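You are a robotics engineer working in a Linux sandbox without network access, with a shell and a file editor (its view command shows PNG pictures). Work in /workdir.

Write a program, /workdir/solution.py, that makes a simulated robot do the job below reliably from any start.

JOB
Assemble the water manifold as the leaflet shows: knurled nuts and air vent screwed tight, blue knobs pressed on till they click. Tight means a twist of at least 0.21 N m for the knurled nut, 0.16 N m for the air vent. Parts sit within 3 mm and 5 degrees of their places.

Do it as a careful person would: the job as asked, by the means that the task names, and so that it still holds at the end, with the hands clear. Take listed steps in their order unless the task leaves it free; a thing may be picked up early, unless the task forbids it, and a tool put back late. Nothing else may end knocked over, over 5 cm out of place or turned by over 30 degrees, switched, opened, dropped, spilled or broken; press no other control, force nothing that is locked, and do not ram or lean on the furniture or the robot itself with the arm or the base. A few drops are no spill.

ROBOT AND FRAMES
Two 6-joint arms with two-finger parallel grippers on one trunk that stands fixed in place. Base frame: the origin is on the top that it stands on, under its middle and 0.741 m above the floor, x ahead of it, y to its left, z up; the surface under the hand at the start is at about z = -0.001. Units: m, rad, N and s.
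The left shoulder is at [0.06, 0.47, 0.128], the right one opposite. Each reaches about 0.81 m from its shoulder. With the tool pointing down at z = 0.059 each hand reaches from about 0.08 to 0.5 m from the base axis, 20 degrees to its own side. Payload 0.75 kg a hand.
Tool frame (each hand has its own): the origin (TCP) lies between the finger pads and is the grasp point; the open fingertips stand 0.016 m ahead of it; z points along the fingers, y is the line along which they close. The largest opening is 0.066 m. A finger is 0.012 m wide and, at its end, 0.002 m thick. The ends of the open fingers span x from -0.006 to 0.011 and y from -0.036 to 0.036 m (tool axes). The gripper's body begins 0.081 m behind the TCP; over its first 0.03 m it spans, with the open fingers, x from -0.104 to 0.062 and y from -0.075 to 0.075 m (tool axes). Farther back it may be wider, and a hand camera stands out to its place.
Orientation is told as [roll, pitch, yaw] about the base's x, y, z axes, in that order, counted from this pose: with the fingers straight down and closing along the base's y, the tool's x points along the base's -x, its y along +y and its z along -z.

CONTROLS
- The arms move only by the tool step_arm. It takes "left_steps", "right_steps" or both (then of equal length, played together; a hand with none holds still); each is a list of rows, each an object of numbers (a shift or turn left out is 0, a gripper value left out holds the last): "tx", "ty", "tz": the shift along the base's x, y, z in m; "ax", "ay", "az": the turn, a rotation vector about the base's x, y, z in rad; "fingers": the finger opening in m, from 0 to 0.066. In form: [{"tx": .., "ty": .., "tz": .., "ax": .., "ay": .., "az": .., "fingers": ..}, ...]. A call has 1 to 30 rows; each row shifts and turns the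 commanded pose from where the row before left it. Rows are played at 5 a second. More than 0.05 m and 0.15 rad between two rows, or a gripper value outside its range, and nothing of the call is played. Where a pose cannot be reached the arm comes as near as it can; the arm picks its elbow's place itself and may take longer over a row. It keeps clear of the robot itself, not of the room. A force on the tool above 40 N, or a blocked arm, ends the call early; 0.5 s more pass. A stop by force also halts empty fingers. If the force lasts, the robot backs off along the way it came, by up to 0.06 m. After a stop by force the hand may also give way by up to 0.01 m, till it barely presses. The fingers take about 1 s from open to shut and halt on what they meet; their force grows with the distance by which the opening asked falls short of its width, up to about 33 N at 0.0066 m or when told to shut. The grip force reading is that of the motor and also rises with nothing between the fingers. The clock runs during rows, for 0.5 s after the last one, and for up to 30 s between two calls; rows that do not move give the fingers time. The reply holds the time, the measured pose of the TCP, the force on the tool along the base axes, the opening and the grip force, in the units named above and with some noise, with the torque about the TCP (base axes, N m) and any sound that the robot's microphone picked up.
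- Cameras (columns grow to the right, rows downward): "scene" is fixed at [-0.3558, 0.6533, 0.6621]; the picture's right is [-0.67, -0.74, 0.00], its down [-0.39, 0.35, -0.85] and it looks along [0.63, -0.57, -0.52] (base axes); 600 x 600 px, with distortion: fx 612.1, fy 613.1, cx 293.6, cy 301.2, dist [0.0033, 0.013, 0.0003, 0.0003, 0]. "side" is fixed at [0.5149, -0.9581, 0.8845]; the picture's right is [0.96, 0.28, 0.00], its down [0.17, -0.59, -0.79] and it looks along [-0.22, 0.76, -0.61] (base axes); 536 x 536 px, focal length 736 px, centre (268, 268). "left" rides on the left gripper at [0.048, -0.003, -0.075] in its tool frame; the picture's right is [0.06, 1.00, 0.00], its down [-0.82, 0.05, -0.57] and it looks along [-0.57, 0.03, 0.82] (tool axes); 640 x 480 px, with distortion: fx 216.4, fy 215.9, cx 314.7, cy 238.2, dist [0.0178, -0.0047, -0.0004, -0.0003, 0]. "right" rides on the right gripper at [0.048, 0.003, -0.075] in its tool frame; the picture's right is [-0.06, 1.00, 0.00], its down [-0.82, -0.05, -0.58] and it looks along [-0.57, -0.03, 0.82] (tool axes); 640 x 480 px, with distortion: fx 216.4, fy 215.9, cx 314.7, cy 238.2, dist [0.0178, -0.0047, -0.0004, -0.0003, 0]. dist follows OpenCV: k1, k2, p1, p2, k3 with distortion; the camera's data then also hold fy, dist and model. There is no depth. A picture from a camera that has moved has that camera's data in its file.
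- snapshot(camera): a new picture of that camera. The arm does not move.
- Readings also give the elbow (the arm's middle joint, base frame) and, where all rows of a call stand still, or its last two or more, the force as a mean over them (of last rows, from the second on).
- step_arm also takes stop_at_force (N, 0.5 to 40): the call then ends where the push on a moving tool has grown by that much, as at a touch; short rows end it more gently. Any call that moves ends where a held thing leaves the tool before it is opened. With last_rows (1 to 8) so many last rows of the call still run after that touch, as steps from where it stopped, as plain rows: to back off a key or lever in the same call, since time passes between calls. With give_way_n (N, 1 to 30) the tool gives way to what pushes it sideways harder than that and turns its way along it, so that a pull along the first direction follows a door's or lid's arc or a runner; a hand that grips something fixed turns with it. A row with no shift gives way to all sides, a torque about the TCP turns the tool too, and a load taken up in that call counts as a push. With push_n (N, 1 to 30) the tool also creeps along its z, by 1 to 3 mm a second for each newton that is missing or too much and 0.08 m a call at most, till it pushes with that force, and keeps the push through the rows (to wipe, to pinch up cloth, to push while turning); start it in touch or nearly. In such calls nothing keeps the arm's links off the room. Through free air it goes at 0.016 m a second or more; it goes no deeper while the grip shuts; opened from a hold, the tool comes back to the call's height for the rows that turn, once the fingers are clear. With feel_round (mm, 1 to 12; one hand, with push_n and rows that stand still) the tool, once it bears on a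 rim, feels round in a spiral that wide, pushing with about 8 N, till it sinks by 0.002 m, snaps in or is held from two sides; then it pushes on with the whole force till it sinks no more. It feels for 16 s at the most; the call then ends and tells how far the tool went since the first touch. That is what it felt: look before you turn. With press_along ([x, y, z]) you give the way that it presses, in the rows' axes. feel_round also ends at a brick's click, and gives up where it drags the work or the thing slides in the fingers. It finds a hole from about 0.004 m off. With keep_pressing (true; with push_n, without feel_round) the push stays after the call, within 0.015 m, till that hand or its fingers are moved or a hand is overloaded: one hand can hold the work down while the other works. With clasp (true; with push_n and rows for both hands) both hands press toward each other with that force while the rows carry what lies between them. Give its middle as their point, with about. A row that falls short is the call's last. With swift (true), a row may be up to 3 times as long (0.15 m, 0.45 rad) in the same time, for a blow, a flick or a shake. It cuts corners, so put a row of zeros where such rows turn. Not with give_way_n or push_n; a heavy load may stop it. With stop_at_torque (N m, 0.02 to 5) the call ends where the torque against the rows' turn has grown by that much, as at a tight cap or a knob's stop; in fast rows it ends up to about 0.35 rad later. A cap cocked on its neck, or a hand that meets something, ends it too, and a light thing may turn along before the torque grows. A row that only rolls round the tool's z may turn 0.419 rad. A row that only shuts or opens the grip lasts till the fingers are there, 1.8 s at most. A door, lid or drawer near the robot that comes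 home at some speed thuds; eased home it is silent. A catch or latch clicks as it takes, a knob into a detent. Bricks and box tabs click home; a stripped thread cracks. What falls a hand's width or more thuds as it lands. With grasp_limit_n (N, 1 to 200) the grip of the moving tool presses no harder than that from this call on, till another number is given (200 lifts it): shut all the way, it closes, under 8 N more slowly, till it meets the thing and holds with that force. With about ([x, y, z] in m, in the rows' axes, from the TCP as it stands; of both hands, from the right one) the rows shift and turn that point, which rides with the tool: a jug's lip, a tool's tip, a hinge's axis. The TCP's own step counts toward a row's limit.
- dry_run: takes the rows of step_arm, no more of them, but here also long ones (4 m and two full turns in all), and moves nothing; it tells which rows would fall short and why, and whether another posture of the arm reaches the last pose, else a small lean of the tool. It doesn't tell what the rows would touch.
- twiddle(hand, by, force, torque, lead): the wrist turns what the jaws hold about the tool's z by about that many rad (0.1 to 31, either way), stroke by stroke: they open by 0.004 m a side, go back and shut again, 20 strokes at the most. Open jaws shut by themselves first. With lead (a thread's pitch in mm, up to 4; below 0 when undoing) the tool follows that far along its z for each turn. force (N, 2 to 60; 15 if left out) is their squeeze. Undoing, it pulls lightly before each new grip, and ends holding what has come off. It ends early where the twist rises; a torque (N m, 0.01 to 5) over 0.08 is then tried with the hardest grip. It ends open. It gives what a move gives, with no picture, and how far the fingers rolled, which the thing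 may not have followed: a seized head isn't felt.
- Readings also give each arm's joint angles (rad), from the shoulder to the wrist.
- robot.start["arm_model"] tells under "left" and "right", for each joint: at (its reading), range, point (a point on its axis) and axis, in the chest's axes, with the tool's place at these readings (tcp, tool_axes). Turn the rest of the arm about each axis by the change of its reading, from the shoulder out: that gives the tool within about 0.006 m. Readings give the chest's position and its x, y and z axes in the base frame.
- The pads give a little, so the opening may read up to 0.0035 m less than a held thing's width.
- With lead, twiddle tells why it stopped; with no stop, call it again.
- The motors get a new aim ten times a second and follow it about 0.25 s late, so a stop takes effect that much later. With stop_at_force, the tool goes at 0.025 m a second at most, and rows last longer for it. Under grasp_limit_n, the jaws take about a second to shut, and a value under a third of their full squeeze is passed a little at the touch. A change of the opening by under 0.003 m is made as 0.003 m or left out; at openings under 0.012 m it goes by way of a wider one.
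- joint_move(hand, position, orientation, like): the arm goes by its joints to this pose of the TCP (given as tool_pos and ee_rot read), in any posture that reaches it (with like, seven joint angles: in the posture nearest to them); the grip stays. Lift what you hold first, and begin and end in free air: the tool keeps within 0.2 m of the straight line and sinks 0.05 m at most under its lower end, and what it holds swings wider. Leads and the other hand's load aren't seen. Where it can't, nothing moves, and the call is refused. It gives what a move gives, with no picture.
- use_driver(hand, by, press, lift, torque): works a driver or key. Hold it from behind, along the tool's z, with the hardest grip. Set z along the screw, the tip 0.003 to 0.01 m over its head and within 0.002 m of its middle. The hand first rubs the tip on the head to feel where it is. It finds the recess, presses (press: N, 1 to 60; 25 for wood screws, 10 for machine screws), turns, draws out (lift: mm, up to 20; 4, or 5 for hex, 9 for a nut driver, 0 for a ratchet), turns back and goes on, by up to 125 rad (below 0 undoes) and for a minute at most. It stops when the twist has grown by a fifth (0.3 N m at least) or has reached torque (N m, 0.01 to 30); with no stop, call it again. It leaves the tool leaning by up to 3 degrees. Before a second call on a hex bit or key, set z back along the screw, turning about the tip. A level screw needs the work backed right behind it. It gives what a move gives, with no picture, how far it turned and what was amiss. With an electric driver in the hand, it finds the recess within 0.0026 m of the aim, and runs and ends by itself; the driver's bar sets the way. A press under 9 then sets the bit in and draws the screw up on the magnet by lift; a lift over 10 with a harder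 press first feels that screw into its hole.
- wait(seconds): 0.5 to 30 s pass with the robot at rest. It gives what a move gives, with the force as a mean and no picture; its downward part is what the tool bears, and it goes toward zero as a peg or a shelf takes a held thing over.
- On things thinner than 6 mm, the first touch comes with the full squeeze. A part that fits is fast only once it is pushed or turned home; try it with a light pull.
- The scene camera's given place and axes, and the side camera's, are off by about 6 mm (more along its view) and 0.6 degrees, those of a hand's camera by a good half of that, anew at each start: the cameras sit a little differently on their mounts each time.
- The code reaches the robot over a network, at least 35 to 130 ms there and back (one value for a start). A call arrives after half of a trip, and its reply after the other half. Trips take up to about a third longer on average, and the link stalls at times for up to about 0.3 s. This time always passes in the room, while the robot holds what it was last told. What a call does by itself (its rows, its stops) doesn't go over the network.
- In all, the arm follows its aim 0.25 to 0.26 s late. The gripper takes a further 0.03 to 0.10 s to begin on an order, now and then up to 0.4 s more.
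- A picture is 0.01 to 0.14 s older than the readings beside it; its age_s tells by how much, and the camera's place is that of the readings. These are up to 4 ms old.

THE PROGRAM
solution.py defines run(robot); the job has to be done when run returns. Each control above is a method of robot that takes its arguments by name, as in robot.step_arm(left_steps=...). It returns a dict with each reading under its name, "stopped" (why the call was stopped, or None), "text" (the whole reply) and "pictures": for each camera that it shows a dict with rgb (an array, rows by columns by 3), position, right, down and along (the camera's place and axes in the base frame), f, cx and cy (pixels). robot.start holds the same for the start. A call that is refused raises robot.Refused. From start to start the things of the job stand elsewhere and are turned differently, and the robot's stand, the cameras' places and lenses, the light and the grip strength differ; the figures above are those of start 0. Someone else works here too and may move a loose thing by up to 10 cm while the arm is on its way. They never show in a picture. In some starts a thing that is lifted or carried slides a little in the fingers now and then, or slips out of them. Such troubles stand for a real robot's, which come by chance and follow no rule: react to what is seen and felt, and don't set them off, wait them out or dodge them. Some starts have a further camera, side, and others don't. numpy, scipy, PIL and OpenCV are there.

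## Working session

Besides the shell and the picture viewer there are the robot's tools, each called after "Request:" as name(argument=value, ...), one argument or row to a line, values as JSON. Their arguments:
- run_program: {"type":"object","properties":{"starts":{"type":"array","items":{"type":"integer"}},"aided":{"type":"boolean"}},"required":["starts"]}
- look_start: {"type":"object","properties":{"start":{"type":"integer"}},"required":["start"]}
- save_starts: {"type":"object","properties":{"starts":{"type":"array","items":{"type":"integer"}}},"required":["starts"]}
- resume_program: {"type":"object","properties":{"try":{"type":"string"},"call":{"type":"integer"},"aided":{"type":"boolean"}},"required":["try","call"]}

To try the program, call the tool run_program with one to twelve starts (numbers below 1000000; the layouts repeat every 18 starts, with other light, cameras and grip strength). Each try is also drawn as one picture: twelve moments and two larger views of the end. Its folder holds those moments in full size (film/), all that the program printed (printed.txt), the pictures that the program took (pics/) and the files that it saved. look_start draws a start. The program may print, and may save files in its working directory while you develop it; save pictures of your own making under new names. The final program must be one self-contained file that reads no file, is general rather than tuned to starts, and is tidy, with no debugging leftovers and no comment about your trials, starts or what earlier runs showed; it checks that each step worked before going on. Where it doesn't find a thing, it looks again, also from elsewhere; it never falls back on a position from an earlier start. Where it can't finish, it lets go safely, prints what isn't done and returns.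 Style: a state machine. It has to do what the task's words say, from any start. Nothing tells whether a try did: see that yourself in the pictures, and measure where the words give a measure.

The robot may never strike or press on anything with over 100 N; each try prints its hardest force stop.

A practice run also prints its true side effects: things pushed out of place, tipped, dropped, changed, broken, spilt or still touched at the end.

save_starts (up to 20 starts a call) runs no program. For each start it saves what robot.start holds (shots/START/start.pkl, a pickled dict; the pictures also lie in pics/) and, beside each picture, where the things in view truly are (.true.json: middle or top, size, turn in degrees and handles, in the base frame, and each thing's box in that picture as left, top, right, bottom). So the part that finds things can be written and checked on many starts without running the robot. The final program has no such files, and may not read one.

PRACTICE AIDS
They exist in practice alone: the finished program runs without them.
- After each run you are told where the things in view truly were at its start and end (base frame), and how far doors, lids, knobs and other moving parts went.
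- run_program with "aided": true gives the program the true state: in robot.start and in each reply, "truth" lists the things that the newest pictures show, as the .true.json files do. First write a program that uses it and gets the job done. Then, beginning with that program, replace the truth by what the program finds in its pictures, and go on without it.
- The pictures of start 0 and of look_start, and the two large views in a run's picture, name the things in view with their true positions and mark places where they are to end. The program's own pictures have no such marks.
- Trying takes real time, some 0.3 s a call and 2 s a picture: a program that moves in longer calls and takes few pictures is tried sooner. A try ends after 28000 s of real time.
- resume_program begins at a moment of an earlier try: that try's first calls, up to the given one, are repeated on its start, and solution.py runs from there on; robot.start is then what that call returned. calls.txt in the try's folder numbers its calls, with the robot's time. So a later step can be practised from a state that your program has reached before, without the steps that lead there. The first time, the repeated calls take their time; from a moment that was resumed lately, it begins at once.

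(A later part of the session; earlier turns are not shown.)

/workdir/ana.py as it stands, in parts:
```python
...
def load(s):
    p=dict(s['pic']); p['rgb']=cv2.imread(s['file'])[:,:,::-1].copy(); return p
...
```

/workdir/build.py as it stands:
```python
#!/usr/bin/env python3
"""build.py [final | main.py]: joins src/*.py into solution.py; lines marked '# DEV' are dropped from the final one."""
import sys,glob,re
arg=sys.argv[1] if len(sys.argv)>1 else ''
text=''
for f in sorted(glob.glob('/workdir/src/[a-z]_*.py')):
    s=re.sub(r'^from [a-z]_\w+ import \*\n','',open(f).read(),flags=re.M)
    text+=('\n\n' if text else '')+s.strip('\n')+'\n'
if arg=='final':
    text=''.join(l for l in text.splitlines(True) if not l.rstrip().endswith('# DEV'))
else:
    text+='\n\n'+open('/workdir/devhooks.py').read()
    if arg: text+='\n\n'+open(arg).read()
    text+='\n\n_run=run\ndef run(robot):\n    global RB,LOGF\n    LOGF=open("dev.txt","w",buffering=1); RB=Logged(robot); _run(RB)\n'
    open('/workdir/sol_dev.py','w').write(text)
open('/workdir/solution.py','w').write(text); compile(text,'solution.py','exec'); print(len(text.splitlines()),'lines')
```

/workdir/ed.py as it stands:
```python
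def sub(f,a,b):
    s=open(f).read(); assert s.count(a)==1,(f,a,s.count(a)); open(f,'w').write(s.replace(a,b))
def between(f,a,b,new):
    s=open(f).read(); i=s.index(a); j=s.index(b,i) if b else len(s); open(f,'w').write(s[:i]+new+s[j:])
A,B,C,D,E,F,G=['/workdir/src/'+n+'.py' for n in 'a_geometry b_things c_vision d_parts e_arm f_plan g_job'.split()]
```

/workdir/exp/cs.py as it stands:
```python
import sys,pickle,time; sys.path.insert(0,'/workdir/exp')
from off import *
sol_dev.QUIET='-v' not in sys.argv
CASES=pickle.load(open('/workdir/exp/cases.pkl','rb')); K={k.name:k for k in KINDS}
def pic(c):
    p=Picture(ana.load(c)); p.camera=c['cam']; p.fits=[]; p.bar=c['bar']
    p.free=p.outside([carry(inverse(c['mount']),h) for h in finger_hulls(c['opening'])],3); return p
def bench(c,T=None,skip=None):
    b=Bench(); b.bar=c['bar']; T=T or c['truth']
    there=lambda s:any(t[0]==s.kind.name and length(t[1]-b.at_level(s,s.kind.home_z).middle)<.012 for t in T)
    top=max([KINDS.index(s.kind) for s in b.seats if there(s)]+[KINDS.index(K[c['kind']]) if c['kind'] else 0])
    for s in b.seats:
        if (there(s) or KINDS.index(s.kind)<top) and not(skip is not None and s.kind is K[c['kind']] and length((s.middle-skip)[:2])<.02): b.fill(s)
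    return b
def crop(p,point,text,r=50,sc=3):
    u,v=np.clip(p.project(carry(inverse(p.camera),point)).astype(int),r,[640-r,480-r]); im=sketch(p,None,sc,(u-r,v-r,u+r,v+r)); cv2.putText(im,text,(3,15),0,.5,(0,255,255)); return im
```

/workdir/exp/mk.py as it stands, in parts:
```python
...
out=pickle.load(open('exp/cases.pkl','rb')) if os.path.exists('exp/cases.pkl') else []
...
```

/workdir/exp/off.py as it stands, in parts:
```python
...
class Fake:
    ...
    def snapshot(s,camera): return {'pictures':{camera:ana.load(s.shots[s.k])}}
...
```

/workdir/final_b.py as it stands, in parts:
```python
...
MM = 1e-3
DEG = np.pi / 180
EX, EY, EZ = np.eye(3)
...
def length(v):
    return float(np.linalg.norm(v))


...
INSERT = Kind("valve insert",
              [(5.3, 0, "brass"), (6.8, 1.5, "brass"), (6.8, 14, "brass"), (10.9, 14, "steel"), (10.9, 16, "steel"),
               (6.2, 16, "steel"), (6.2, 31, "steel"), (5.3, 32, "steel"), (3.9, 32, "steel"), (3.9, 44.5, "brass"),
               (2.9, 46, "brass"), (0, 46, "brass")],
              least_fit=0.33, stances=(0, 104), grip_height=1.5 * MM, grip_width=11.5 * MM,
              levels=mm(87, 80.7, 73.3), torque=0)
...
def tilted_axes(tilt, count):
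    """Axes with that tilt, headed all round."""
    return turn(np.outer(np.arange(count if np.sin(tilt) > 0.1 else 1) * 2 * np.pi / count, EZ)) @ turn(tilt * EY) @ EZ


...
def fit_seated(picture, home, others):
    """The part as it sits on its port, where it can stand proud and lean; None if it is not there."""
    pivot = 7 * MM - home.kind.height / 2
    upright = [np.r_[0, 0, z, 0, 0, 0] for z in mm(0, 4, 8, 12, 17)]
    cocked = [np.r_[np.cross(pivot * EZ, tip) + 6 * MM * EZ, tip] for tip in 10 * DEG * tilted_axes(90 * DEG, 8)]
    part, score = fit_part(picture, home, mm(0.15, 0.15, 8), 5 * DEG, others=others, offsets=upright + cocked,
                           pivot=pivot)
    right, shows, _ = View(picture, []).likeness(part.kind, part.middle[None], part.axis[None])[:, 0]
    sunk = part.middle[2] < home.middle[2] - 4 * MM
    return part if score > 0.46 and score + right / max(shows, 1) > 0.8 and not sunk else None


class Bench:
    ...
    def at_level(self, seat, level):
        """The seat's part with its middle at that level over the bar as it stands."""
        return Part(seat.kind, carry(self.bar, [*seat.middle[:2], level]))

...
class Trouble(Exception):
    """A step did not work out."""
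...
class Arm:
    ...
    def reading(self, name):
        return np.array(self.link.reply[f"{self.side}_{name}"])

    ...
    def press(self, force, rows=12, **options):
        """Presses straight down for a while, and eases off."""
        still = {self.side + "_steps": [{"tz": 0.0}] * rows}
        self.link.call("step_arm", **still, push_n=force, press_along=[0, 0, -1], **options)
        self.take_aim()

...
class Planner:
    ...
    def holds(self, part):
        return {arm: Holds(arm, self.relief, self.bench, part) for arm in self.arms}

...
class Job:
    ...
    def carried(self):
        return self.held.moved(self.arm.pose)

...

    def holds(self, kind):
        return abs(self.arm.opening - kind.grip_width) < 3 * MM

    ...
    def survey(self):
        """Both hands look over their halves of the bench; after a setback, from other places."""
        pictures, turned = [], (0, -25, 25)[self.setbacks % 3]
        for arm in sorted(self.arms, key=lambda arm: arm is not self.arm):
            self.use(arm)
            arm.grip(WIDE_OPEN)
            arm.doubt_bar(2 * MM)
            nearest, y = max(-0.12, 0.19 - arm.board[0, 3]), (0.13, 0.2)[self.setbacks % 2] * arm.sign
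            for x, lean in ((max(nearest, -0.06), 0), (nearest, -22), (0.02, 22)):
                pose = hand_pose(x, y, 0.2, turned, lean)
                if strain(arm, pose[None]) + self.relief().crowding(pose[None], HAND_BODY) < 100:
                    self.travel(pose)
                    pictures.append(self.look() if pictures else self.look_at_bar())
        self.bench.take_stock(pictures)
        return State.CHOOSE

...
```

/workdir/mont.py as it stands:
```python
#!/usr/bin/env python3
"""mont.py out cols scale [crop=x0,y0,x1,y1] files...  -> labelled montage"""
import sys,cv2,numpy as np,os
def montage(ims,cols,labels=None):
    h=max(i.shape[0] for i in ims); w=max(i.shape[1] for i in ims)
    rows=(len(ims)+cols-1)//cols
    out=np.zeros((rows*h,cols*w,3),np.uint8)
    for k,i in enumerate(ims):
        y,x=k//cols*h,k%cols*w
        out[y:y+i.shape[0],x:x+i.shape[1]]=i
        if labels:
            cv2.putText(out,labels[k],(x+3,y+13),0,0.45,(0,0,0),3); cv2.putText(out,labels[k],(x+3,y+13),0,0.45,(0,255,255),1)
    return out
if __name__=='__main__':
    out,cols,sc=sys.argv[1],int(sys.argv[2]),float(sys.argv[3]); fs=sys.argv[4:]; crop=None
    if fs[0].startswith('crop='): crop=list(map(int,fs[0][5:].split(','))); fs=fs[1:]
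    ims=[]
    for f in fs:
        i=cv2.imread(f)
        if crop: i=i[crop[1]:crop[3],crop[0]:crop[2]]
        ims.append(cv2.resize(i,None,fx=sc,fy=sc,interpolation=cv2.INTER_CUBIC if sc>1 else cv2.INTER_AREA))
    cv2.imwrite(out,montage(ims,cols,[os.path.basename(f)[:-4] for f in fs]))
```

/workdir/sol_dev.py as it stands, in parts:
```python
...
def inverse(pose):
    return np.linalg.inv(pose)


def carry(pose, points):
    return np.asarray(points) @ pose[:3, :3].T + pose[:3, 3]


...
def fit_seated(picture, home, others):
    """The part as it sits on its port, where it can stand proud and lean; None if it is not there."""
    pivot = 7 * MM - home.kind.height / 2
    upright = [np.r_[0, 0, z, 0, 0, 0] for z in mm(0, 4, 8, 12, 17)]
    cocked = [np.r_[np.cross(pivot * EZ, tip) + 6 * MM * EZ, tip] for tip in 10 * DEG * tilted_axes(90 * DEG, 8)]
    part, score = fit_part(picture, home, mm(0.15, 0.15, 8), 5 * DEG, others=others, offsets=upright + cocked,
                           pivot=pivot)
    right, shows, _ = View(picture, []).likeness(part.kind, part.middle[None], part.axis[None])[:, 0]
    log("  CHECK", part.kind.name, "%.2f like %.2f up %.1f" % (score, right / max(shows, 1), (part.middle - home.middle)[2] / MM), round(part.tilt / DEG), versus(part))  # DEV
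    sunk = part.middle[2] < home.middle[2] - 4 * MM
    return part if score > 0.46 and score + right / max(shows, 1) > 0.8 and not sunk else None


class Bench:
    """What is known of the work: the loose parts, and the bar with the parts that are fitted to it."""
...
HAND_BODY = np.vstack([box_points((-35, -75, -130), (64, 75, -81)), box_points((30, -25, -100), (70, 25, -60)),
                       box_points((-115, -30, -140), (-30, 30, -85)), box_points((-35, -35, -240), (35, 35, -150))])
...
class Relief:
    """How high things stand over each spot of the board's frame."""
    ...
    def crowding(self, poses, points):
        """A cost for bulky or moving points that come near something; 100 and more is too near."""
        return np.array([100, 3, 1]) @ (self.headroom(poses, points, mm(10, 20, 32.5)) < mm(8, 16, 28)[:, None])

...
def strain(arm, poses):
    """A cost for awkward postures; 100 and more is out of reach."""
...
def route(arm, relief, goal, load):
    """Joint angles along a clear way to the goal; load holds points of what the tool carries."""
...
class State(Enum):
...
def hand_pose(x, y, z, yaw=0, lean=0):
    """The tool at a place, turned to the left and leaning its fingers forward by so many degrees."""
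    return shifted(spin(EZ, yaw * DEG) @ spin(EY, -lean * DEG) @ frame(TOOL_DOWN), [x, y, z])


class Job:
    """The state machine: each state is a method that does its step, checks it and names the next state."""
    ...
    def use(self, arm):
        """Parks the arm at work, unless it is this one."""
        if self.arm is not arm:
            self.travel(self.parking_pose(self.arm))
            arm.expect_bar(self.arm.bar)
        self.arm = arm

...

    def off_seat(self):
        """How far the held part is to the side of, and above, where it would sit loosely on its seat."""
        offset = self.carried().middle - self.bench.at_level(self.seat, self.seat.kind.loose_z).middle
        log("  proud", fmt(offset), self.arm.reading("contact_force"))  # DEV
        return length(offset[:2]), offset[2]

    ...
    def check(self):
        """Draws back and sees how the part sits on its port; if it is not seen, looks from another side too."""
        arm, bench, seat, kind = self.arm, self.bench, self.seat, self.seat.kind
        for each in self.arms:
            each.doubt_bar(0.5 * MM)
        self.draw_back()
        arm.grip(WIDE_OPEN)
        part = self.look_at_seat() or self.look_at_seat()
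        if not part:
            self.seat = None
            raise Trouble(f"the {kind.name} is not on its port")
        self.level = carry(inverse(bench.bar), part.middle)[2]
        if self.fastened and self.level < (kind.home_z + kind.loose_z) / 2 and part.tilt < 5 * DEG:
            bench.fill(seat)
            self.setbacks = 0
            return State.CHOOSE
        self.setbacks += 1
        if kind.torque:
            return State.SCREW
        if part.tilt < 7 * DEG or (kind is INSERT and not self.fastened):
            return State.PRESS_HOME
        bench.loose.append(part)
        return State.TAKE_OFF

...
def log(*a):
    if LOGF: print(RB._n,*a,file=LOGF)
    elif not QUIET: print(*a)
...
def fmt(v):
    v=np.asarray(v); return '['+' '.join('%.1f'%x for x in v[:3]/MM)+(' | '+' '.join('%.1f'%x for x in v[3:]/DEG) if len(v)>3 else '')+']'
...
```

```bash
cd /workdir; cp final_b.py solution.py
for s in 2008 2000 2004 2010; do echo $s; grep -E "   > step_arm" runs/037_start$s/dev.txt | head -2 | cut -c1-260; done; grep -n -i "overload\|force on\|44" runs/037_start2008/dev.txt | grep ">" | cut -c1-200 | head -3; grep "== " runs/037_start2008/dev.txt | awk '{printf "%s:%s ",$1,$3}'; echo; cat exp/b5.py | cut -c1-220 | head -40
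```

```text
2008
46    > step_arm {'the left tool went since the first touch': [-0.0003, -0.0021, -0.0011]}
93    > step_arm {'stopped': 'stopped in row 6 (left hand): the force on the tool passed its limit at 44 N (the readings are from after the stop); the commanded pose is now the measured one', 'stopped in row 6 (left hand)': 'the force on the tool passed its li
2000
67    > step_arm {'stopped': 'stopped in row 6 (right hand): it sank and bears again, or is held from two sides; the commanded pose is now the measured one', 'the right tool went since the first touch': [-0.0008, 0.0004, -0.0066], 'stopped in row 6 (right hand
110    > step_arm {'the left tool went since the first touch': [0.0003, -0.0001, -0.0036]}
2004
44    > step_arm {'stopped': 'stopped in row 6 (left hand): it sank and bears again, or is held from two sides; the commanded pose is now the measured one', 'the left tool went since the first touch': [0.0044, 0.0007, -0.0056], 'stopped in row 6 (left hand)': 
2010
38    > step_arm {'stopped': 'stopped in row 7 (left hand): the held thing left the tool; the commanded pose is now the measured one', 'stopped in row 7 (left hand)': 'the held thing left the tool; the commanded pose is now the measured one'}
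135:93    > step_arm {'stopped': 'stopped in row 6 (left hand): the force on the tool passed its limit at 44 N (the readings are from after the stop); the commanded pose is now the measured one', 'sto
0:ORIENT 9:SURVEY 24:CHOOSE 24:APPROACH 30:PICK 38:PUT_ON 48:CHECK 55:RECOVER 56:SURVEY 71:CHOOSE 71:APPROACH 76:PICK 84:PUT_ON 89:PRESS_HOME 95:CHECK 99:CHOOSE 99:APPROACH 101:PICK 108:PUT_ON 114:PRESS_HOME 118:CHECK 122:CHOOSE 122:RECOVER 123:SURVEY 138:CHOOSE 
# seated check benchmark
from cs import *
import re
R={}; ims=[]; LAST=[]
sol_dev.log=lambda *a:LAST.append(' '.join(map(str,a)))
def test(p,b,s,c,name):
    home=b.at_level(s,s.kind.home_z); p.fits=[]; got=fit_seated(p,home,b.fixed_solids)
    e,q,up,tilt=map(float,re.search(r'([\d.]+) like (\S+) up (\S+) (\d+)',LAST[-1]).groups())
    T=[t for t in c['truth'] if t[0]==s.kind.name and length(t[1]-home.middle)<.02]
    R.setdefault((s.kind.name,bool(T)),[]).append((e,q)+((up-(T[0][1]-home.middle)[2]/MM,tilt-T[0][2]) if T else ()))
    if bool(got)!=bool(T) or T and (abs(up-(T[0][1]-home.middle)[2]/MM)>2.7 or tilt>3 or T[0][2]>3):
        print(name,LAST[-1],'|',T and (fmt(T[0][1]-home.middle),T[0][2])); ims.append(crop(p,home.middle,name))
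for c in CASES:
    name='%s:%d'%(c['run'].replace('_start','_'),c['n'])
    if c['tag']!='check': continue
    kind=K[c['kind']]; tool=c['cam']@inverse(c['mount']); p=pic(c)
    at=carry(inverse(c['bar']),tool[:3,3]); b=bench(c,skip=at)
    s=min([s for s in b.seats if s.kind is kind],key=lambda s:length((s.middle-at)[:2])); test(p,b,s,c,name)
    if any(t[0]==kind.name and length(t[1]-b.at_level(s,kind.home_z).middle)<.004 for t in c['truth']):
        b.fill(s); nxt={INSERT:NUT,NUT:KNOB}.get(kind)
        for o in b.open_seats:
            if o.kind is nxt and length((o.middle-s.middle)[:2])<.01 or o.kind in(kind,VENT) and length((o.middle-s.middle)[:2])<.065: test(p,b,o,c,name)
for k,v in sorted(R.items()): print(k,len(v),np.percentile(v,[0,5,50,95,100],axis=0).T.round(2).tolist())
if ims: grid(ims[:15],5,'/workdir/v/a.png')
```

```bash
cd /workdir && sed -n '/    def put_on/,/    def press_home/p' src/g_job.py; python3 mont.py v/a.jpg 2 1.2 runs/037_start2000/dbg/0074_check.jpg runs/037_start2000/dbg/0076_check.jpg
```

```text
    def put_on(self):
        """Lines the part up over its port by sight and lowers it; where it stands on a rim, feels it in."""
        arm, kind = self.arm, self.held.kind
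        self.seat, self.level, self.fastened, self.link.heard = self.move.seat, kind.loose_z, False, ""

        def tool_at(level):
            return self.tool_for(self.bench.at_level(self.seat, level))

        self.travel(tool_at(kind.clear_z + 16 * MM))
        for _ in range(3):
            if not self.check_hold(self.look_at_bar()):
                self.give_up_hold()
                raise Trouble(f"the {kind.name} sits badly in the fingers")
            goal = tool_at(kind.clear_z + 6 * MM)
            step = gap(arm.pose, goal)
            arm.glide(goal, 8 * MM)
            if length(step[:2]) < 4 * MM and length(step[3:]) < 4 * DEG:
                break
        if kind is NUT and arm.settle(goal, 1.5 * MM, 4 * MM) < 2.5 * MM:
            goal = tool_at(kind.loose_z + 15 * MM)
            arm.glide(goal, 6 * MM)
        if arm.settle(goal, height=3.5 * MM) > 2 * MM:
            raise Trouble(f"the {kind.name} does not line up")
        arm.glide(tool_at(kind.loose_z - 1.5 * MM), 5 * MM, in_free_air=False)
        straight = angle(arm.pose[:3, 2], -EZ) < 6 * DEG
        aside, proud = self.off_seat()
        if aside < 4 * MM and (proud > 2.2 * MM or (kind is INSERT and not straight)):
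            arm.press(4, 6, feel_round=3)
            aside, proud = self.off_seat()
        if aside > 6 * MM or proud > 3.3 * MM:
            raise Trouble(f"the {kind.name} does not go on")
        if straight and not kind.torque:
            return State.PRESS_HOME
        self.let_go(kind.grip_width + 12 * MM)
        return State.SCREW if straight else State.CHECK

    def press_home(self):
```

View /workdir/v/a.jpg

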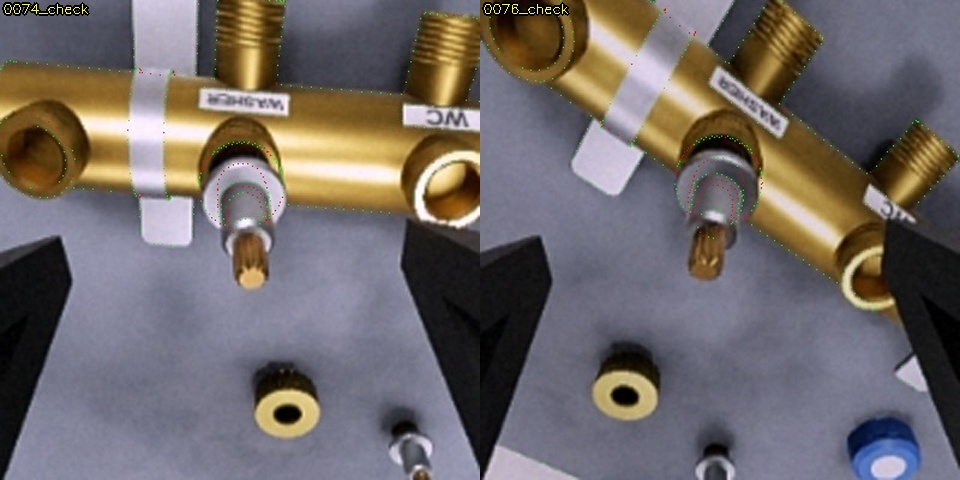

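```bash
cd /workdir && grep -E "found valve insert|  move|TROUBLE|width|== SURVEY" runs/037_start2010/dev.txt | cut -c1-150; sed -n '/^class Bench/,$p' src/d_parts.py | sed -n '/def take_stock/,$p' | grep -v "# DEV" | head -75; grep -n "0\.[0-9]* *[,)].*meshgrid\|meshgrid\|beyond_board" src/d_parts.py; ls runs/037_start2010/pics | grep png | tr '\n' ' '
```

```text
9 == SURVEY t20 real 25 cpu 3
25   found valve insert [-204.4 226.1 0.8] 104 err[-0.0 -0.4 -0.2] t104/104 q 0.64 e 0.68 shows 1.00
25   found valve insert [30.7 13.9 23.0] 0 err[0.3 0.9 -0.0] t0/0 q 0.31 e 0.55 shows 1.00
25   found valve insert [-148.0 117.8 23.0] 2 err[-0.4 -0.5 -0.0] t2/0 q 0.46 e 0.77 shows 1.00
25   found valve insert [-39.9 255.1 23.0] 0 err[0.0 0.2 0.0] t0/0 q 0.41 e 0.60 shows 1.00
25   move l insert [-204.4 226.1 0.8] t104 -> seat 100 cost 10.9 pitch 67 lean 36/67 open 29
37   width 11.5 32.4 [-0.4 0.2 13.4]
39 TROUBLE the left arm did not get through (stopped in row 7 (left hand): the held thing left the tool; the commanded pose is now the measured one) 
41 == SURVEY t96 real 116 cpu 15
57   found valve insert [30.3 13.0 23.0] 0 err[-0.1 0.0 -0.0] t0/0 q 0.37 e 0.58 shows 0.98
57   found valve insert [-148.2 118.1 23.0] 0 err[-0.5 -0.2 -0.0] t0/0 q 0.43 e 0.68 shows 1.00
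57   found valve insert [-39.9 255.7 23.0] 0 err[-0.0 0.8 0.0] t0/0 q 0.44 e 0.81 shows 1.00
57   move l insert [-148.2 118.1 23.0] t0 -> seat 100 cost 1.3 pitch 0 lean 0/0 open 29
69   width 11.5 33.4 [3.8 0.3 12.4]
    def take_stock(self, pictures):
        self.loose = find_parts([View(picture, self.fixed_solids) for picture in pictures])

    def review(self, picture, around, skip=None, load=()):
        """Brings the loose parts near a point up to date, and returns those that are new there."""
        view, kept = View(picture, self.fixed_solids + list(load)), []
        for part in self.loose:
            right, shows, whole = view.likeness(part.kind, part.middle[None], part.axis[None])[:, 0]
            gone = length(part.middle - around) < 0.08 and shows > 0.8 * whole and right < -0.5 * shows
            if part is not skip and not gone:
                kept.append(part)
        view.blank([solid for part in kept for solid in part.solids], 3 * MM)
        new = find_parts([view], lambda point: on_bench(point) and length(point - around) < 0.12)
        self.loose = kept + new
        return new

    def find_again(self, picture, part):
        """The part as a picture from nearby shows it, or None if it has gone."""
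        found = [new for new in self.review(picture, part.middle, skip=part) if new.kind is part.kind]
        nearest = min(found, key=lambda new: length(new.middle - part.middle), default=None)
        if not nearest or length(nearest.middle - part.middle) > 15 * MM:
            exact, score = fit_resting(picture, part, self.fixed_solids)
            if score > 0.5:
                self.loose.append(exact)
                return exact
        return nearest
41:        rays = self.picture.rays(np.stack(np.meshgrid(np.arange(3.5, width, 8), np.arange(3.5, height, 8)), -1))
43:        beyond = beyond_board(self.eye + rays * self.eye[2] / np.maximum(-rays[..., 2:], 1e-3))
99:    can_tip = abs(beyond_board(point)) < 35 * MM and not (kind.tall and axes[0, 2] > 0.9)
154:    return beyond_board(point) < 130 * MM and point[0] < (195 if point[1] > -50 * MM else 240) * MM
191:    on_edge = -3 * MM < beyond_board(part.middle) < max(part.kind.height / 2, part.kind.radius)
000_left.png 000_right.png 000_scene.png 000_side.png 006_right.png 012_left.png 014_left.png 017_left.png 019_left.png 027_right.png 029_right.png 032_right.png 041_left.png 058_left.png 060_left.png 063_left.png 069_right.png 071_right.png 073_right.png 081_left.png 091_left.png 103_left.png 
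```

```bash
cd /workdir && d=runs/037_start2010; python3 mont.py v/a.jpg 3 0.75 $d/pics/{017_left,058_left,060_left}.png; ls $d/film | tail -4; sed -n '30,60p;150,186p' src/d_parts.py | grep -v "# DEV"
```

```text
08_126s.png
09_154s.png
10_172s.png
11_185s.png
        dark, glare = ramp(-lighter, 0.4, 0.9), ramp(lighter, 0.15, 0.35)
        suits = {"brass": brass + (1 - np.maximum(brass, blue)) * np.maximum(0.3 * odd, 0.6 * glare + 0.5 * dark),
                 "steel": plain * (0.4 + 0.35 * odd), "red": 2 * red - 0.5,
                 "blue": blue + (1 - np.maximum(brass, blue)) * np.maximum(0.3 * odd, 0.6 * glare),
                 "white": plain * (0.6 + 0.4 * np.maximum(glare, picture.colours["light"])),
                 "dark": np.maximum(dark * (1 - blue), 0.5 * brass)}
        self.suits = 2 * np.stack([suits[name] for name in COLOURS], -1) - 1

    def against_ground(self):
        """How much lighter each pixel is than the board or the table behind it, as a logarithm."""
        height, width = self.open.shape
        rays = self.picture.rays(np.stack(np.meshgrid(np.arange(3.5, width, 8), np.arange(3.5, height, 8)), -1))
        rays = cv2.resize(np.float32(rays @ self.back[:3, :3]), (width, height))
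        beyond = beyond_board(self.eye + rays * self.eye[2] / np.maximum(-rays[..., 2:], 1e-3))
        grey = np.log(self.picture.smooth.mean(2) + 0.03)
        lighter = np.zeros_like(grey)
        for region in (beyond < 0, beyond >= 0):
            near = region & (self.open > 0) & (beyond < 40 * MM)
            if near.any():
                step = grey - np.median(grey[near][::7])
                usual = np.float32(region & (abs(step) < 0.35)) * self.open
                lighter += region * (step - cv2.blur(step * usual, (81, 81)) / (cv2.blur(usual, (81, 81)) + 0.01))
        return lighter

    def blank(self, solids, margin):
        self.known = self.known + solids
        self.open = self.open * self.picture.outside([carry(self.back, hull_of(solid, margin)) for solid in solids], 1)

    def pixels(self, points):
        pixels = np.clip(self.picture.project(carry(self.back, points)) + 0.5, 0, np.array(self.open.shape[::-1]) - 1)
        return pixels[..., 1].astype(int), pixels[..., 0].astype(int)


def on_bench(point):
    """Whether loose parts can lie there; the leaflet stands behind the board's left half."""
    return beyond_board(point) < 130 * MM and point[0] < (195 if point[1] > -50 * MM else 240) * MM


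def find_parts(views, where=on_bench):
    """The parts that the views show, each blanked out as it is found."""
    parts = []
    for colour in ("red", "blue", "brass"):
        spots = sorted(((size, ray, view) for view in views for size, ray in view.spots(colour)), key=lambda s: -s[0])
        for size, ray, view in spots:
            point = view.point_on(ray, 15 * MM)
            if 15 < size < 2500 and where(point) and view.open[view.pixels(point)]:
                best = likeliest(list(sightings(views, view, colour, ray)))
                if best:
                    parts.append(best.part)
                    for other in views:
                        other.blank(best.part.solids, 2 * MM)
    return parts


def fit_part(picture, part, shifts, tilts, axes=np.eye(3), others=(), offsets=np.zeros((1, 6)), pivot=0.0):
    """The part as the picture's edges show it, and their agreement from 0 to 1.

    It may be off by the shifts along the given axes and by the tilts about a pivot so far above its middle,
    and is sought from each of the offsets.
    """
    back, both = inverse(picture.camera), np.kron(np.eye(2), axes)
    seen = np.kron(np.eye(2), back[:3, :3]) @ both
    others = [(carry(back, a), carry(back, b), r) for a, b, r in others]
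    fit = max((Fit(picture, part.kind.shape, back @ part.pose, seen @ inverse(spread_of(shifts, tilts)) @ seen.T,
                   carry(back, part.middle + pivot * EZ), others, back @ nudged(part.pose, both @ offset), spacing=2)
               for offset in offsets), key=lambda f: f.score - 0.008 * f.surprise)
    pose = picture.camera @ fit.pose
```

View /workdir/v/a.jpg

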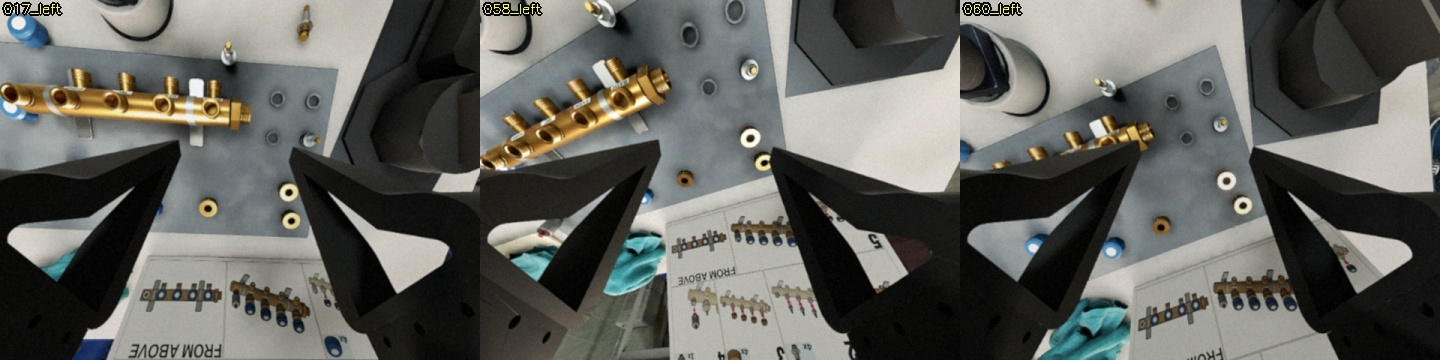

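```bash
cd /workdir && python3 - <<'E'
from ed import *
sub(G,'''            for x, lean in ((max(nearest, -0.06), 0), (nearest, -22), (0.02, 22)):
''','''            farther_back = [(nearest, -44)] if self.setbacks else []
            for x, lean in ((max(nearest, -0.06), 0), (nearest, -22), *farther_back, (0.02, 22)):
''')
between(G,'''        aside, proud = self.off_seat()
        if aside < 4''','''        if straight and not kind.torque:''','''        if not self.enters_seat(prove=kind is INSERT and not straight):
            raise Trouble(f"the {kind.name} does not go on")
''')
between(G,'''    def off_seat(self):''','''    def holds(self, kind):''','''    def enters_seat(self, prove):
        """Whether the lowered part is in its seat. It is felt in if it stands proud, or has to prove it by sinking."""
        seated = self.bench.at_level(self.seat, self.seat.kind.loose_z).middle
        before = self.carried().middle - seated
        log("  proud", fmt(before), self.arm.reading("contact_force"))  # DEV
        if length(before[:2]) < 4 * MM and (prove or before[2] > 2.2 * MM):
            self.arm.press(4, 6, feel_round=3)
            log("  proud", fmt(self.carried().middle - seated), self.arm.reading("contact_force"))  # DEV
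        after = self.carried().middle - seated
        sank = before[2] - after[2] > 2 * MM
        return length(after[:2]) < 6 * MM and after[2] < 3.3 * MM and (sank or not prove)

''')
sub(D,'''    cocked = [np.r_[np.cross(pivot * EZ, tip) + 6 * MM * EZ, tip] for tip in 10 * DEG * tilted_axes(90 * DEG, 8)]
''','''    cocked = [np.r_[np.cross(pivot * EZ, tip) + proud * MM * EZ, tip] for lean, proud in ((10, 6), (17, 8))
              for tip in lean * DEG * tilted_axes(90 * DEG, 12)]
''')
E
python3 build.py >/dev/null; cp final_b.py solution.py; sed -n 1,32p exp/t7.py | cut -c1-230; cat exp/mk.py | cut -c1-200 | head -30; head -12 exp/cs.py | cut -c1-200
```

```text
"""planner over all layouts with noise: t7.py NREP [layouts]"""
from off import *
import time,pickle,os,glob
sol_dev.QUIET=True
C='exp/layouts.pkl'; L=pickle.load(open(C,'rb')) if os.path.exists(C) else {}
for d in sorted(glob.glob('runs/0*_start*'),reverse=True):
    k=int(d.split('start')[1])%18
    if k in L or int(d[5:8]) not in (16,17,18,21,22,23) and int(d[5:8])<27 or not os.path.exists(d+'/log.pkl'): continue
    B=None
    for n,name,kw,r in ana.readlog(d):
        if name!='note' and any(t['name']=='water manifold board' for t in r.get('truth') or []): B=ana.board_true(r['truth']); break
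    if B is None: continue
    b=Bench(); V=[]
    for _,p in views(d):
        if p.n>36 or len(V)>5: break
        V.append(p)
    if len(V)<4: continue
    b.take_stock(V); print(k,d,len(b.loose))
    if len(b.loose)==13: L[k]=(d,B,[(KINDS.index(p.kind),p.middle,p.axis) for p in b.loose]); pickle.dump(L,open(C,'wb'))
print('missing',set(range(18))-set(L))
rng=np.random.default_rng(1)
for k in [int(a) for a in sys.argv[2:]] or sorted(L):
  d,B,P=L[k]; f=Fake(d); arms=list(f.arms.values())
  for rep in range(int(sys.argv[1])):
    b=Bench(); t=time.time(); s=float(rep>0)
    b.loose=[Part(KINDS[i],m+s*rng.normal(0,1.2e-3,3)*[1,1,.2],turn(s*EZ*rng.normal(0,3*DEG))@a) for i,m,a in P]
    for a in arms: a.first_board=nudged(B,s*np.r_[rng.normal(0,4e-3,3),0,0,rng.normal(0,.7*DEG)])
    worst=[]
    for step in range(30):
        if not b.open_seats: break
        kind=b.open_seats[0].kind; seats=[s for s in b.open_seats if s.kind is kind]; parts=[p for p in b.loose if p.kind is kind]
        M=[Planner(b,arms,p,seats).best_move() for p in parts]
# caches hover / check / survey cases of runs in exp/cases.pkl
import sys,glob,re,pickle,os; sys.path.insert(0,'/workdir/exp')
from off import *
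out=pickle.load(open('exp/cases.pkl','rb')) if os.path.exists('exp/cases.pkl') else []
have={c['run'] for c in out}
for d in sorted(sum([glob.glob('runs/'+a+'*') for a in sys.argv[1:]],[])):
    if d[5:] in have: continue
    notes={n:data for n,name,tag,data in ana.readlog(d) if name=='note' and tag=='cam'}
    start,shots=ana.shots(d); tags={}; state=None; group=0; prior=kind=None
    boards=[T for T in [start.get('truth')]+[s['truth'] for s in shots] if any(t['name']=='water manifold board' for t in T or [])]
    if not boards: continue
    if os.path.exists(d+'/dev.txt'):
      for l in open(d+'/dev.txt'):
        w=l.split()
        if len(w)<3 or not w[0].isdigit(): continue
        n=int(w[0])
        if w[1]=='==': state=w[2]; group=n
        if w[1] in('move','instead'):
            m=re.search(r'(move|instead) \w (.{6}) \[(.*?)\] t(\d+)',l); kind=[k.name for k in KINDS if k.name[-6:]==m.group(2)][0]; prior=np.array(m.group(3).split(),float)*MM
        if w[1].startswith('again'): tags[n]=('hover',kind,prior,n)
        if w[1]=='CHECK': tags[n]=('check',w[2]+' '+w[3],None,n)
        if w[1]=='see' and state=='SURVEY': tags[n]=('survey',None,None,group)
    B=ana.board_true(boards[0])
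    for s in shots:
        n=s['n']
        if d[5:8]=='016' and n in notes: tags[n]=('survey',None,None,0)
        if n in notes and n in tags and s['truth']:
            side,cam,mount=notes[n][:3]
            out.append(dict(run=d[5:],n=n,tag=tags[n][0],kind=tags[n][1],prior=tags[n][2],group=tags[n][3],cam=cam,mount=mount,bar=notes[n][3] if len(notes[n])>3 else np.eye(4),pic=s['pic'],file=s['fi
              truth=[(t['name'],carry(inverse(B),t['centre']),t.get('tilt') or 0,t.get('yaw')) for t in s['truth'] if t['name'] in [k.name for k in KINDS]]))
import sys,pickle,time; sys.path.insert(0,'/workdir/exp')
from off import *
sol_dev.QUIET='-v' not in sys.argv
CASES=pickle.load(open('/workdir/exp/cases.pkl','rb')); K={k.name:k for k in KINDS}
def pic(c):
    p=Picture(ana.load(c)); p.camera=c['cam']; p.fits=[]; p.bar=c['bar']
    p.free=p.outside([carry(inverse(c['mount']),h) for h in finger_hulls(c['opening'])],3); return p
def bench(c,T=None,skip=None):
    b=Bench(); b.bar=c['bar']; T=T or c['truth']
    there=lambda s:any(t[0]==s.kind.name and length(t[1]-b.at_level(s,s.kind.home_z).middle)<.012 for t in T)
    top=max([KINDS.index(s.kind) for s in b.seats if there(s)]+[KINDS.index(K[c['kind']]) if c['kind'] else 0])
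    for s in b.seats:
```

```bash
cd /workdir && cat > exp/s1.py <<'E'
"""survey lookouts on all layouts: reachable? routable? how far back do they see?"""
from off import *
import pickle
sol_dev.QUIET=True
L=pickle.load(open('exp/layouts.pkl','rb'))
g=np.stack(np.meshgrid(np.arange(-.275,-.15,.01),np.arange(-.3,.31,.02),0),-1).reshape(-1,3)
for k in sorted(L):
    d,B,P=L[k]; f=Fake(d); arms=list(f.arms.values()); b=Bench()
    for a in arms: a.first_board=B
    rel=Relief(b,arms); out=[]
    for sb in (1,2,3):
        turned=(0,-25,25)[sb%3]; seen=np.zeros((2,len(g)),bool); notes=''
        for arm in arms:
            nearest,y=max(-0.12,0.19-arm.board[0,3]),(0.13,0.2)[sb%2]*arm.sign
            for x,lean in ((max(nearest,-0.06),0),(nearest,-22),(nearest,-44),(0.02,22)):
                pose=hand_pose(x,y,0.2,turned,lean)
                if strain(arm,pose[None])+rel.crowding(pose[None],HAND_BODY)>=100: notes+=' skip%s%d'%(arm.side[0],lean); continue
                try:
                    path=route(arm,rel,pose,[]); f.link.reply=dict(f.link.reply); f.link.reply[arm.side+'_joint angles']=np.insert(path[-1],2,0)
                except Trouble as t: notes+=' TROUBLE%s%d'%(arm.side[0],lean); continue
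                c=carry(inverse(pose@arm.mount),g); u=c[:,:2]/np.maximum(c[:,2:],1e-3)*216+[320,240]
                ok=(c[:,2]>0)&(u>25).all(1)&(u<[615,200]).all(1); seen[1]|=ok; seen[0]|=ok*(lean!=-44)
        out.append('%.2f>%.2f%s'%(*seen.mean(1),notes))
    print(k,*out,sep=' | ')
E
export OMP_NUM_THREADS=1; (timeout 540 python3 exp/s1.py > /tmp/s1.txt 2>&1 &) ; timeout 100 python3 exp/mk.py 037 036 030 | tail -1; timeout 460 python3 exp/b5.py > /tmp/b5.txt 2>&1; cat /tmp/s1.txt | tail -20; tail -45 /tmp/b5.txt | cut -c1-200
```

```text
Counter({('survey', None): 721, ('hover', 'valve insert'): 220, ('hover', 'knurled nut'): 194, ('check', 'valve insert'): 188, ('hover', 'valve knob'): 155, ('check', 'knurled nut'): 138, ('check', 'valve knob'): 112, ('check', 'air vent'): 52, ('hover', 'air vent'): 33})
0 | 0.96>0.97 skipl-44 | 0.93>1.00 | 0.90>1.00
1 | 0.80>0.89 skipl-44 | 0.80>1.00 | 0.56>1.00
2 | 0.97>1.00 | 0.94>0.99 skipr-44 | 0.94>1.00
3 | 0.86>0.92 skipl-44 | 0.85>1.00 | 0.67>1.00
4 | 0.99>1.00 | 0.97>1.00 skipr-44 | 1.00>1.00
5 | 1.00>1.00 | 0.99>1.00 skipr-44 | 1.00>1.00
6 | 1.00>1.00 | 0.99>1.00 skipr-44 | 1.00>1.00
7 | 0.97>1.00 | 0.94>0.99 skipr-44 | 0.93>1.00
8 | 1.00>1.00 skipl-44 | 0.99>1.00 | 1.00>1.00
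9 | 0.98>1.00 | 0.95>1.00 skipr-44 | 0.97>1.00
10 | 1.00>1.00 | 0.98>1.00 skipr-44 | 1.00>1.00
11 | 0.86>1.00 | 0.85>1.00 | 0.66>1.00
12 | 0.76>1.00 | 0.76>0.93 skipr-44 | 0.50>1.00
13 | 1.00>1.00 | 0.99>1.00 skipr-44 | 1.00>1.00
14 | 1.00>1.00 | 0.98>1.00 skipr-44 | 1.00>1.00
15 | 0.71>0.85 skipl-44 | 0.72>1.00 | 0.44>0.93 skipl-44
16 | 0.91>1.00 | 0.89>0.98 skipr-44 | 0.75>1.00
17 | 1.00>1.00 | 0.98>1.00 skipr-44 | 1.00>1.00
021_36:163   CHECK valve insert 0.68 like 0.44 up 2.4 2  | ('[0.6 1.1 -0.4]', 0)
021_38:80   CHECK valve insert 0.72 like 0.40 up 2.5 1  | ('[1.2 -0.5 -0.5]', 1)
022_10:50   CHECK valve insert 0.68 like 0.44 up 6.7 4  | ('[2.1 0.9 4.8]', 5)
022_11:75   CHECK valve insert 0.67 like 0.43 up 7.2 9  | ('[2.3 -3.0 5.7]', 9)
022_13:48   CHECK valve insert 0.77 like 0.47 up 6.5 5  | ('[-2.0 -0.0 6.8]', 4)
022_8:121   CHECK valve insert 0.74 like 0.46 up 5.1 3  | ('[0.7 0.2 3.7]', 4)
023_42:52   CHECK valve insert 0.75 like 0.36 up 5.5 5  | ('[-1.6 1.3 4.4]', 4)
023_50:171   CHECK valve insert 0.66 like 0.38 up 2.9 2  | ('[0.2 0.5 -0.4]', 0)
025_51:38   CHECK valve insert 0.62 like 0.44 up 5.7 12  | ('[-1.5 -3.4 5.7]', 11)
025_51:40   CHECK valve insert 0.75 like 0.43 up 3.3 11  | ('[-1.8 -3.1 5.7]', 11)
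025_51:57   CHECK valve insert 0.75 like 0.44 up 3.3 10  | ('[-1.5 -3.6 5.4]', 11)
025_51:73   CHECK valve insert 0.75 like 0.42 up 3.2 10  | ('[-1.4 -2.4 5.7]', 11)
025_51:92   CHECK valve insert 0.73 like 0.45 up 4.0 10  | ('[-1.4 -2.5 5.5]', 10)
030_1005:60   CHECK valve insert 0.81 like 0.45 up 4.8 7  | ('[-3.3 0.2 5.4]', 7)
030_1007:140   CHECK valve insert 0.68 like 0.41 up 2.4 1  | ('[1.2 -0.9 -1.0]', 0)
030_1014:52   CHECK valve insert 0.72 like 0.39 up 7.1 6  | ('[-2.4 1.1 6.9]', 6)
030_1016:233   CHECK knurled nut 0.48 like 0.34 up 3.3 4  | []
037_1039:52   CHECK valve insert 0.66 like 0.43 up 6.2 6  | ('[1.2 -1.6 5.0]', 7)
037_1039:67   CHECK valve insert 0.67 like 0.46 up 2.2 1  | ('[-0.2 -0.6 -0.9]', 0)
037_2000:74   CHECK valve insert 0.61 like 0.41 up 11.5 15  | ('[6.0 2.0 7.6]', 16)
037_2000:76   CHECK valve insert 0.53 like 0.41 up 10.5 16  | ('[5.9 1.1 7.5]', 16)
037_2009:77   CHECK valve insert 0.80 like 0.45 up 7.2 7  | ('[-3.3 -0.7 8.8]', 6)
('air vent', False) 67 [[0.06, 0.07, 0.11, 0.25, 0.26], [-1.45, -1.41, -1.3, -0.59, -0.33]]
('air vent', True) 52 [[0.78, 0.81, 0.86, 0.91, 0.92], [0.32, 0.38, 0.45, 0.5, 0.52], [-1.26, -0.97, -0.21, 0.8, 1.32], [0.0, 0.0, 0.0, 0.0, 1.0]]
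('knurled nut', False) 261 [[0.21, 0.23, 0.33, 0.44, 0.59], [-0.11, 0.05, 0.19, 0.32, 0.81]]
('knurled nut', True) 135 [[0.7, 0.76, 0.82, 0.88, 0.89], [0.42, 0.45, 0.63, 0.78, 0.81], [-0.78, -0.59, 0.23, 1.1, 1.98], [0.0, 0.0, 1.0, 2.0, 2.0]]
('valve insert', False) 124 [[0.18, 0.2, 0.28, 0.45, 0.56], [-0.95, -0.82, -0.67, -0.34, -0.1]]
('valve insert', True) 184 [[0.53, 0.64, 0.72, 0.77, 0.81], [0.32, 0.35, 0.41, 0.46, 0.51], [-2.46, -0.67, 0.7, 2.53, 3.93], [-1.0, -1.0, 0.0, 1.0, 2.0]]
('valve knob', False) 218 [[0.09, 0.15, 0.2, 0.28, 0.4], [-0.99, -0.84, -0.66, -0.44, -0.34]]
('valve knob', True) 112 [[0.57, 0.68, 0.78, 0.86, 0.88], [0.35, 0.45, 0.73, 0.88, 0.9], [-0.99, -0.81, 0.24, 1.22, 1.48], [0.0, 1.0, 1.0, 2.0, 2.0]]
```

```bash
cd /workdir && python3 - <<'E'
from ed import *
sub(D,"right / max(shows, 1) > 0.8 and","right / max(shows, 1) > 0.85 and")
sub(G,"if part.tilt < 7 * DEG or (kind is INSERT and not self.fastened):","if part.tilt < (13 if kind is INSERT and not self.fastened else 7) * DEG:")
E
cat exp/m8.py; sed -n 68,76p runs/037_start2000/calls.txt; sed -n 38,42p runs/037_start2010/calls.txt
```

```text
class Job2(Job):
    def survey(self):
        if not self.bench.fitted:
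            for s in self.bench.seats[:2]: self.bench.fill(s)
            Job.survey(self)
            self.use(self.arms[1]); self.seat=self.bench.seats[2]; self.fastened=True
            return State.CHECK
        return Job.survey(self)
    def choose(self):
        if len(self.bench.fitted)>=4: return State.RETREAT
        return Job.choose(self)
def run(robot):
    robot.start['pictures']={c:robot.snapshot(camera=c)['pictures'][c] for c in ('left','right')}
    Job2(robot).run()
68 161.6 s joint_move
69 162.6 s step_arm
70 164.2 s step_arm
71 165.6 s step_arm
72 172.3 s step_arm
73 174.5 s step_arm
74 174.6 s snapshot
75 178.0 s step_arm
76 178.0 s snapshot
38 94.1 s step_arm
39 94.9 s joint_move
40 95.6 s joint_move
41 96.8 s step_arm
42 98.1 s step_arm
```

```bash
cd /workdir && cat > exp/m12.py <<'E'
class Job2(Job):
    first = True
    def survey(self):
        if self.first:
            self.first = False
            if RB.start["time"] > 165:
                Job.survey(self)
                self.use(self.arms[1]); self.seat = self.bench.seats[3]
                return State.CHECK
            self.setbacks = 1
        return Job.survey(self)
    def choose(self):
        if self.bench.fitted:
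            print("inserts in:", len(self.bench.fitted), flush=True); _os._exit(3)
        return Job.choose(self)
def run(robot):
    robot.start['pictures'] = {c: robot.snapshot(camera=c)['pictures'][c] for c in ('left', 'right')}
    Job2(robot).run()
E
python3 build.py exp/m12.py; sed -n 57p runs/037_start2010/calls.txt
```

```text
2011 lines
57 132.2 s snapshot
```

Request:
resume_program(
  try="037_start2000",
  call=74,
  aided=true,
)

```text
start 2000: the program did not end by itself; ended at 279 s after 53 calls; force stops 0; side effects: none; picture: runs/038_start2000/film.png
truly, at the start (base frame, m): valve insert middle [0.079, 0.154, 0.015], turned 12.0 degrees; valve insert middle [0.163, 0.217, 0.023], turned -41.0 degrees; valve insert middle [0.075, -0.058, 0.001], turned 96.0 degrees; valve insert middle [0.345, 0.059, 0.023], turned 168.0 degrees; knurled nut middle [0.258, 0.271, 0.008], turned -79.0 degrees; valve knob middle [0.202, -0.215, 0.009], turned 128.0 degrees; knurled nut middle [0.398, 0.176, 0.007], turned 24.0 degrees; valve knob middle [0.356, -0.214, 0.009], turned -177.0 degrees; knurled nut middle [0.335, 0.268, 0.008], turned 92.0 degrees; valve knob middle [0.419, 0.09, 0.007], turned -44.0 degrees; knurled nut middle [0.339, -0.01, 0.008], turned 151.0 degrees; valve knob middle [0.273, 0.117, 0.009], turned -122.0 degrees; air vent middle [0.403, -0.199, 0.026], turned -79.0 degrees; water manifold leaflet middle [0.55, 0.276, 0.125], turned -79.0 degrees; manifold bar middle [0.203, 0.009, 0.032], turned -79.0 degrees; water manifold board middle [0.271, 0.024, 0.0], turned -79.0 degrees
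truly, at the end (base frame, m): valve insert middle [0.079, 0.154, 0.015], turned 12.0 degrees; valve insert middle [0.163, 0.217, 0.023], turned -41.0 degrees; valve insert middle [0.219, -0.067, 0.073], turned -36.0 degrees; valve insert middle [0.345, 0.06, 0.023], turned 168.0 degrees; knurled nut middle [0.258, 0.272, 0.008], turned -79.0 degrees; valve knob middle [0.202, -0.215, 0.009], turned 128.0 degrees; knurled nut middle [0.398, 0.176, 0.007], turned 24.0 degrees; valve knob middle [0.356, -0.214, 0.009], turned -177.0 degrees; knurled nut middle [0.335, 0.269, 0.008], turned 92.0 degrees; valve knob middle [0.419, 0.09, 0.007], turned -44.0 degrees; knurled nut middle [0.34, -0.01, 0.008], turned 151.0 degrees; valve knob middle [0.273, 0.118, 0.009], turned -122.0 degrees; air vent middle [0.403, -0.199, 0.026], turned -79.0 degrees; manifold bar middle [0.203, 0.01, 0.032], turned -79.0 degrees; water manifold board middle [0.271, 0.024, 0.0], turned -79.0 degrees; water manifold leaflet middle [0.55, 0.276, 0.125], turned -79.0 degrees
inserts in: 1
```

Request:
resume_program(
  try="037_start2010",
  call=57,
  aided=true,
)

```text
start 2010: the program did not end by itself; ended at 303 s after 72 calls; force stops 0; side effects: none; picture: runs/039_start2010/film.png
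truly, at the start (base frame, m): valve insert middle [0.044, 0.15, 0.03], turned 153.0 degrees; valve insert middle [-0.034, 0.244, 0.008], turned -83.0 degrees; valve insert middle [0.121, 0.306, 0.03], turned -78.0 degrees; valve insert middle [0.24, 0.084, 0.03], turned -166.0 degrees; knurled nut middle [0.215, 0.304, 0.015], turned 54.0 degrees; valve knob middle [0.194, -0.136, 0.017], turned -95.0 degrees; knurled nut middle [0.28, 0.174, 0.015], turned 14.0 degrees; valve knob middle [0.086, -0.127, 0.013], turned 37.0 degrees; knurled nut middle [0.265, 0.326, 0.015], turned -78.0 degrees; valve knob middle [0.275, -0.056, 0.017], turned 158.0 degrees; knurled nut middle [0.253, 0.026, 0.015], turned 88.0 degrees; valve knob middle [0.309, 0.075, 0.017], turned 86.0 degrees; air vent middle [0.347, -0.157, 0.034], turned -78.0 degrees; manifold bar middle [0.145, 0.05, 0.039], turned -78.0 degrees; water manifold board middle [0.213, 0.065, 0.007], turned -78.0 degrees; water manifold leaflet middle [0.467, 0.305, 0.132], turned -78.0 degrees
truly, at the end (base frame, m): valve insert middle [0.044, 0.15, 0.03], turned 153.0 degrees; valve insert middle [0.124, 0.148, 0.08], turned 80.0 degrees; valve insert middle [0.122, 0.306, 0.03], turned -78.0 degrees; valve insert middle [0.24, 0.084, 0.03], turned -166.0 degrees; knurled nut middle [0.215, 0.304, 0.015], turned 54.0 degrees; valve knob middle [0.194, -0.136, 0.017], turned -95.0 degrees; knurled nut middle [0.28, 0.174, 0.015], turned 14.0 degrees; valve knob middle [0.086, -0.127, 0.013], turned 37.0 degrees; knurled nut middle [0.265, 0.326, 0.015], turned -78.0 degrees; valve knob middle [0.275, -0.056, 0.017], turned 158.0 degrees; knurled nut middle [0.253, 0.026, 0.015], turned 88.0 degrees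; valve knob middle [0.309, 0.075, 0.017], turned 86.0 degrees; air vent middle [0.347, -0.157, 0.034], turned -78.0 degrees; manifold bar middle [0.145, 0.05, 0.039], turned -78.0 degrees; water manifold board middle [0.213, 0.065, 0.007], turned -78.0 degrees; water manifold leaflet middle [0.467, 0.305, 0.132], turned -78.0 degrees
inserts in: 1
```

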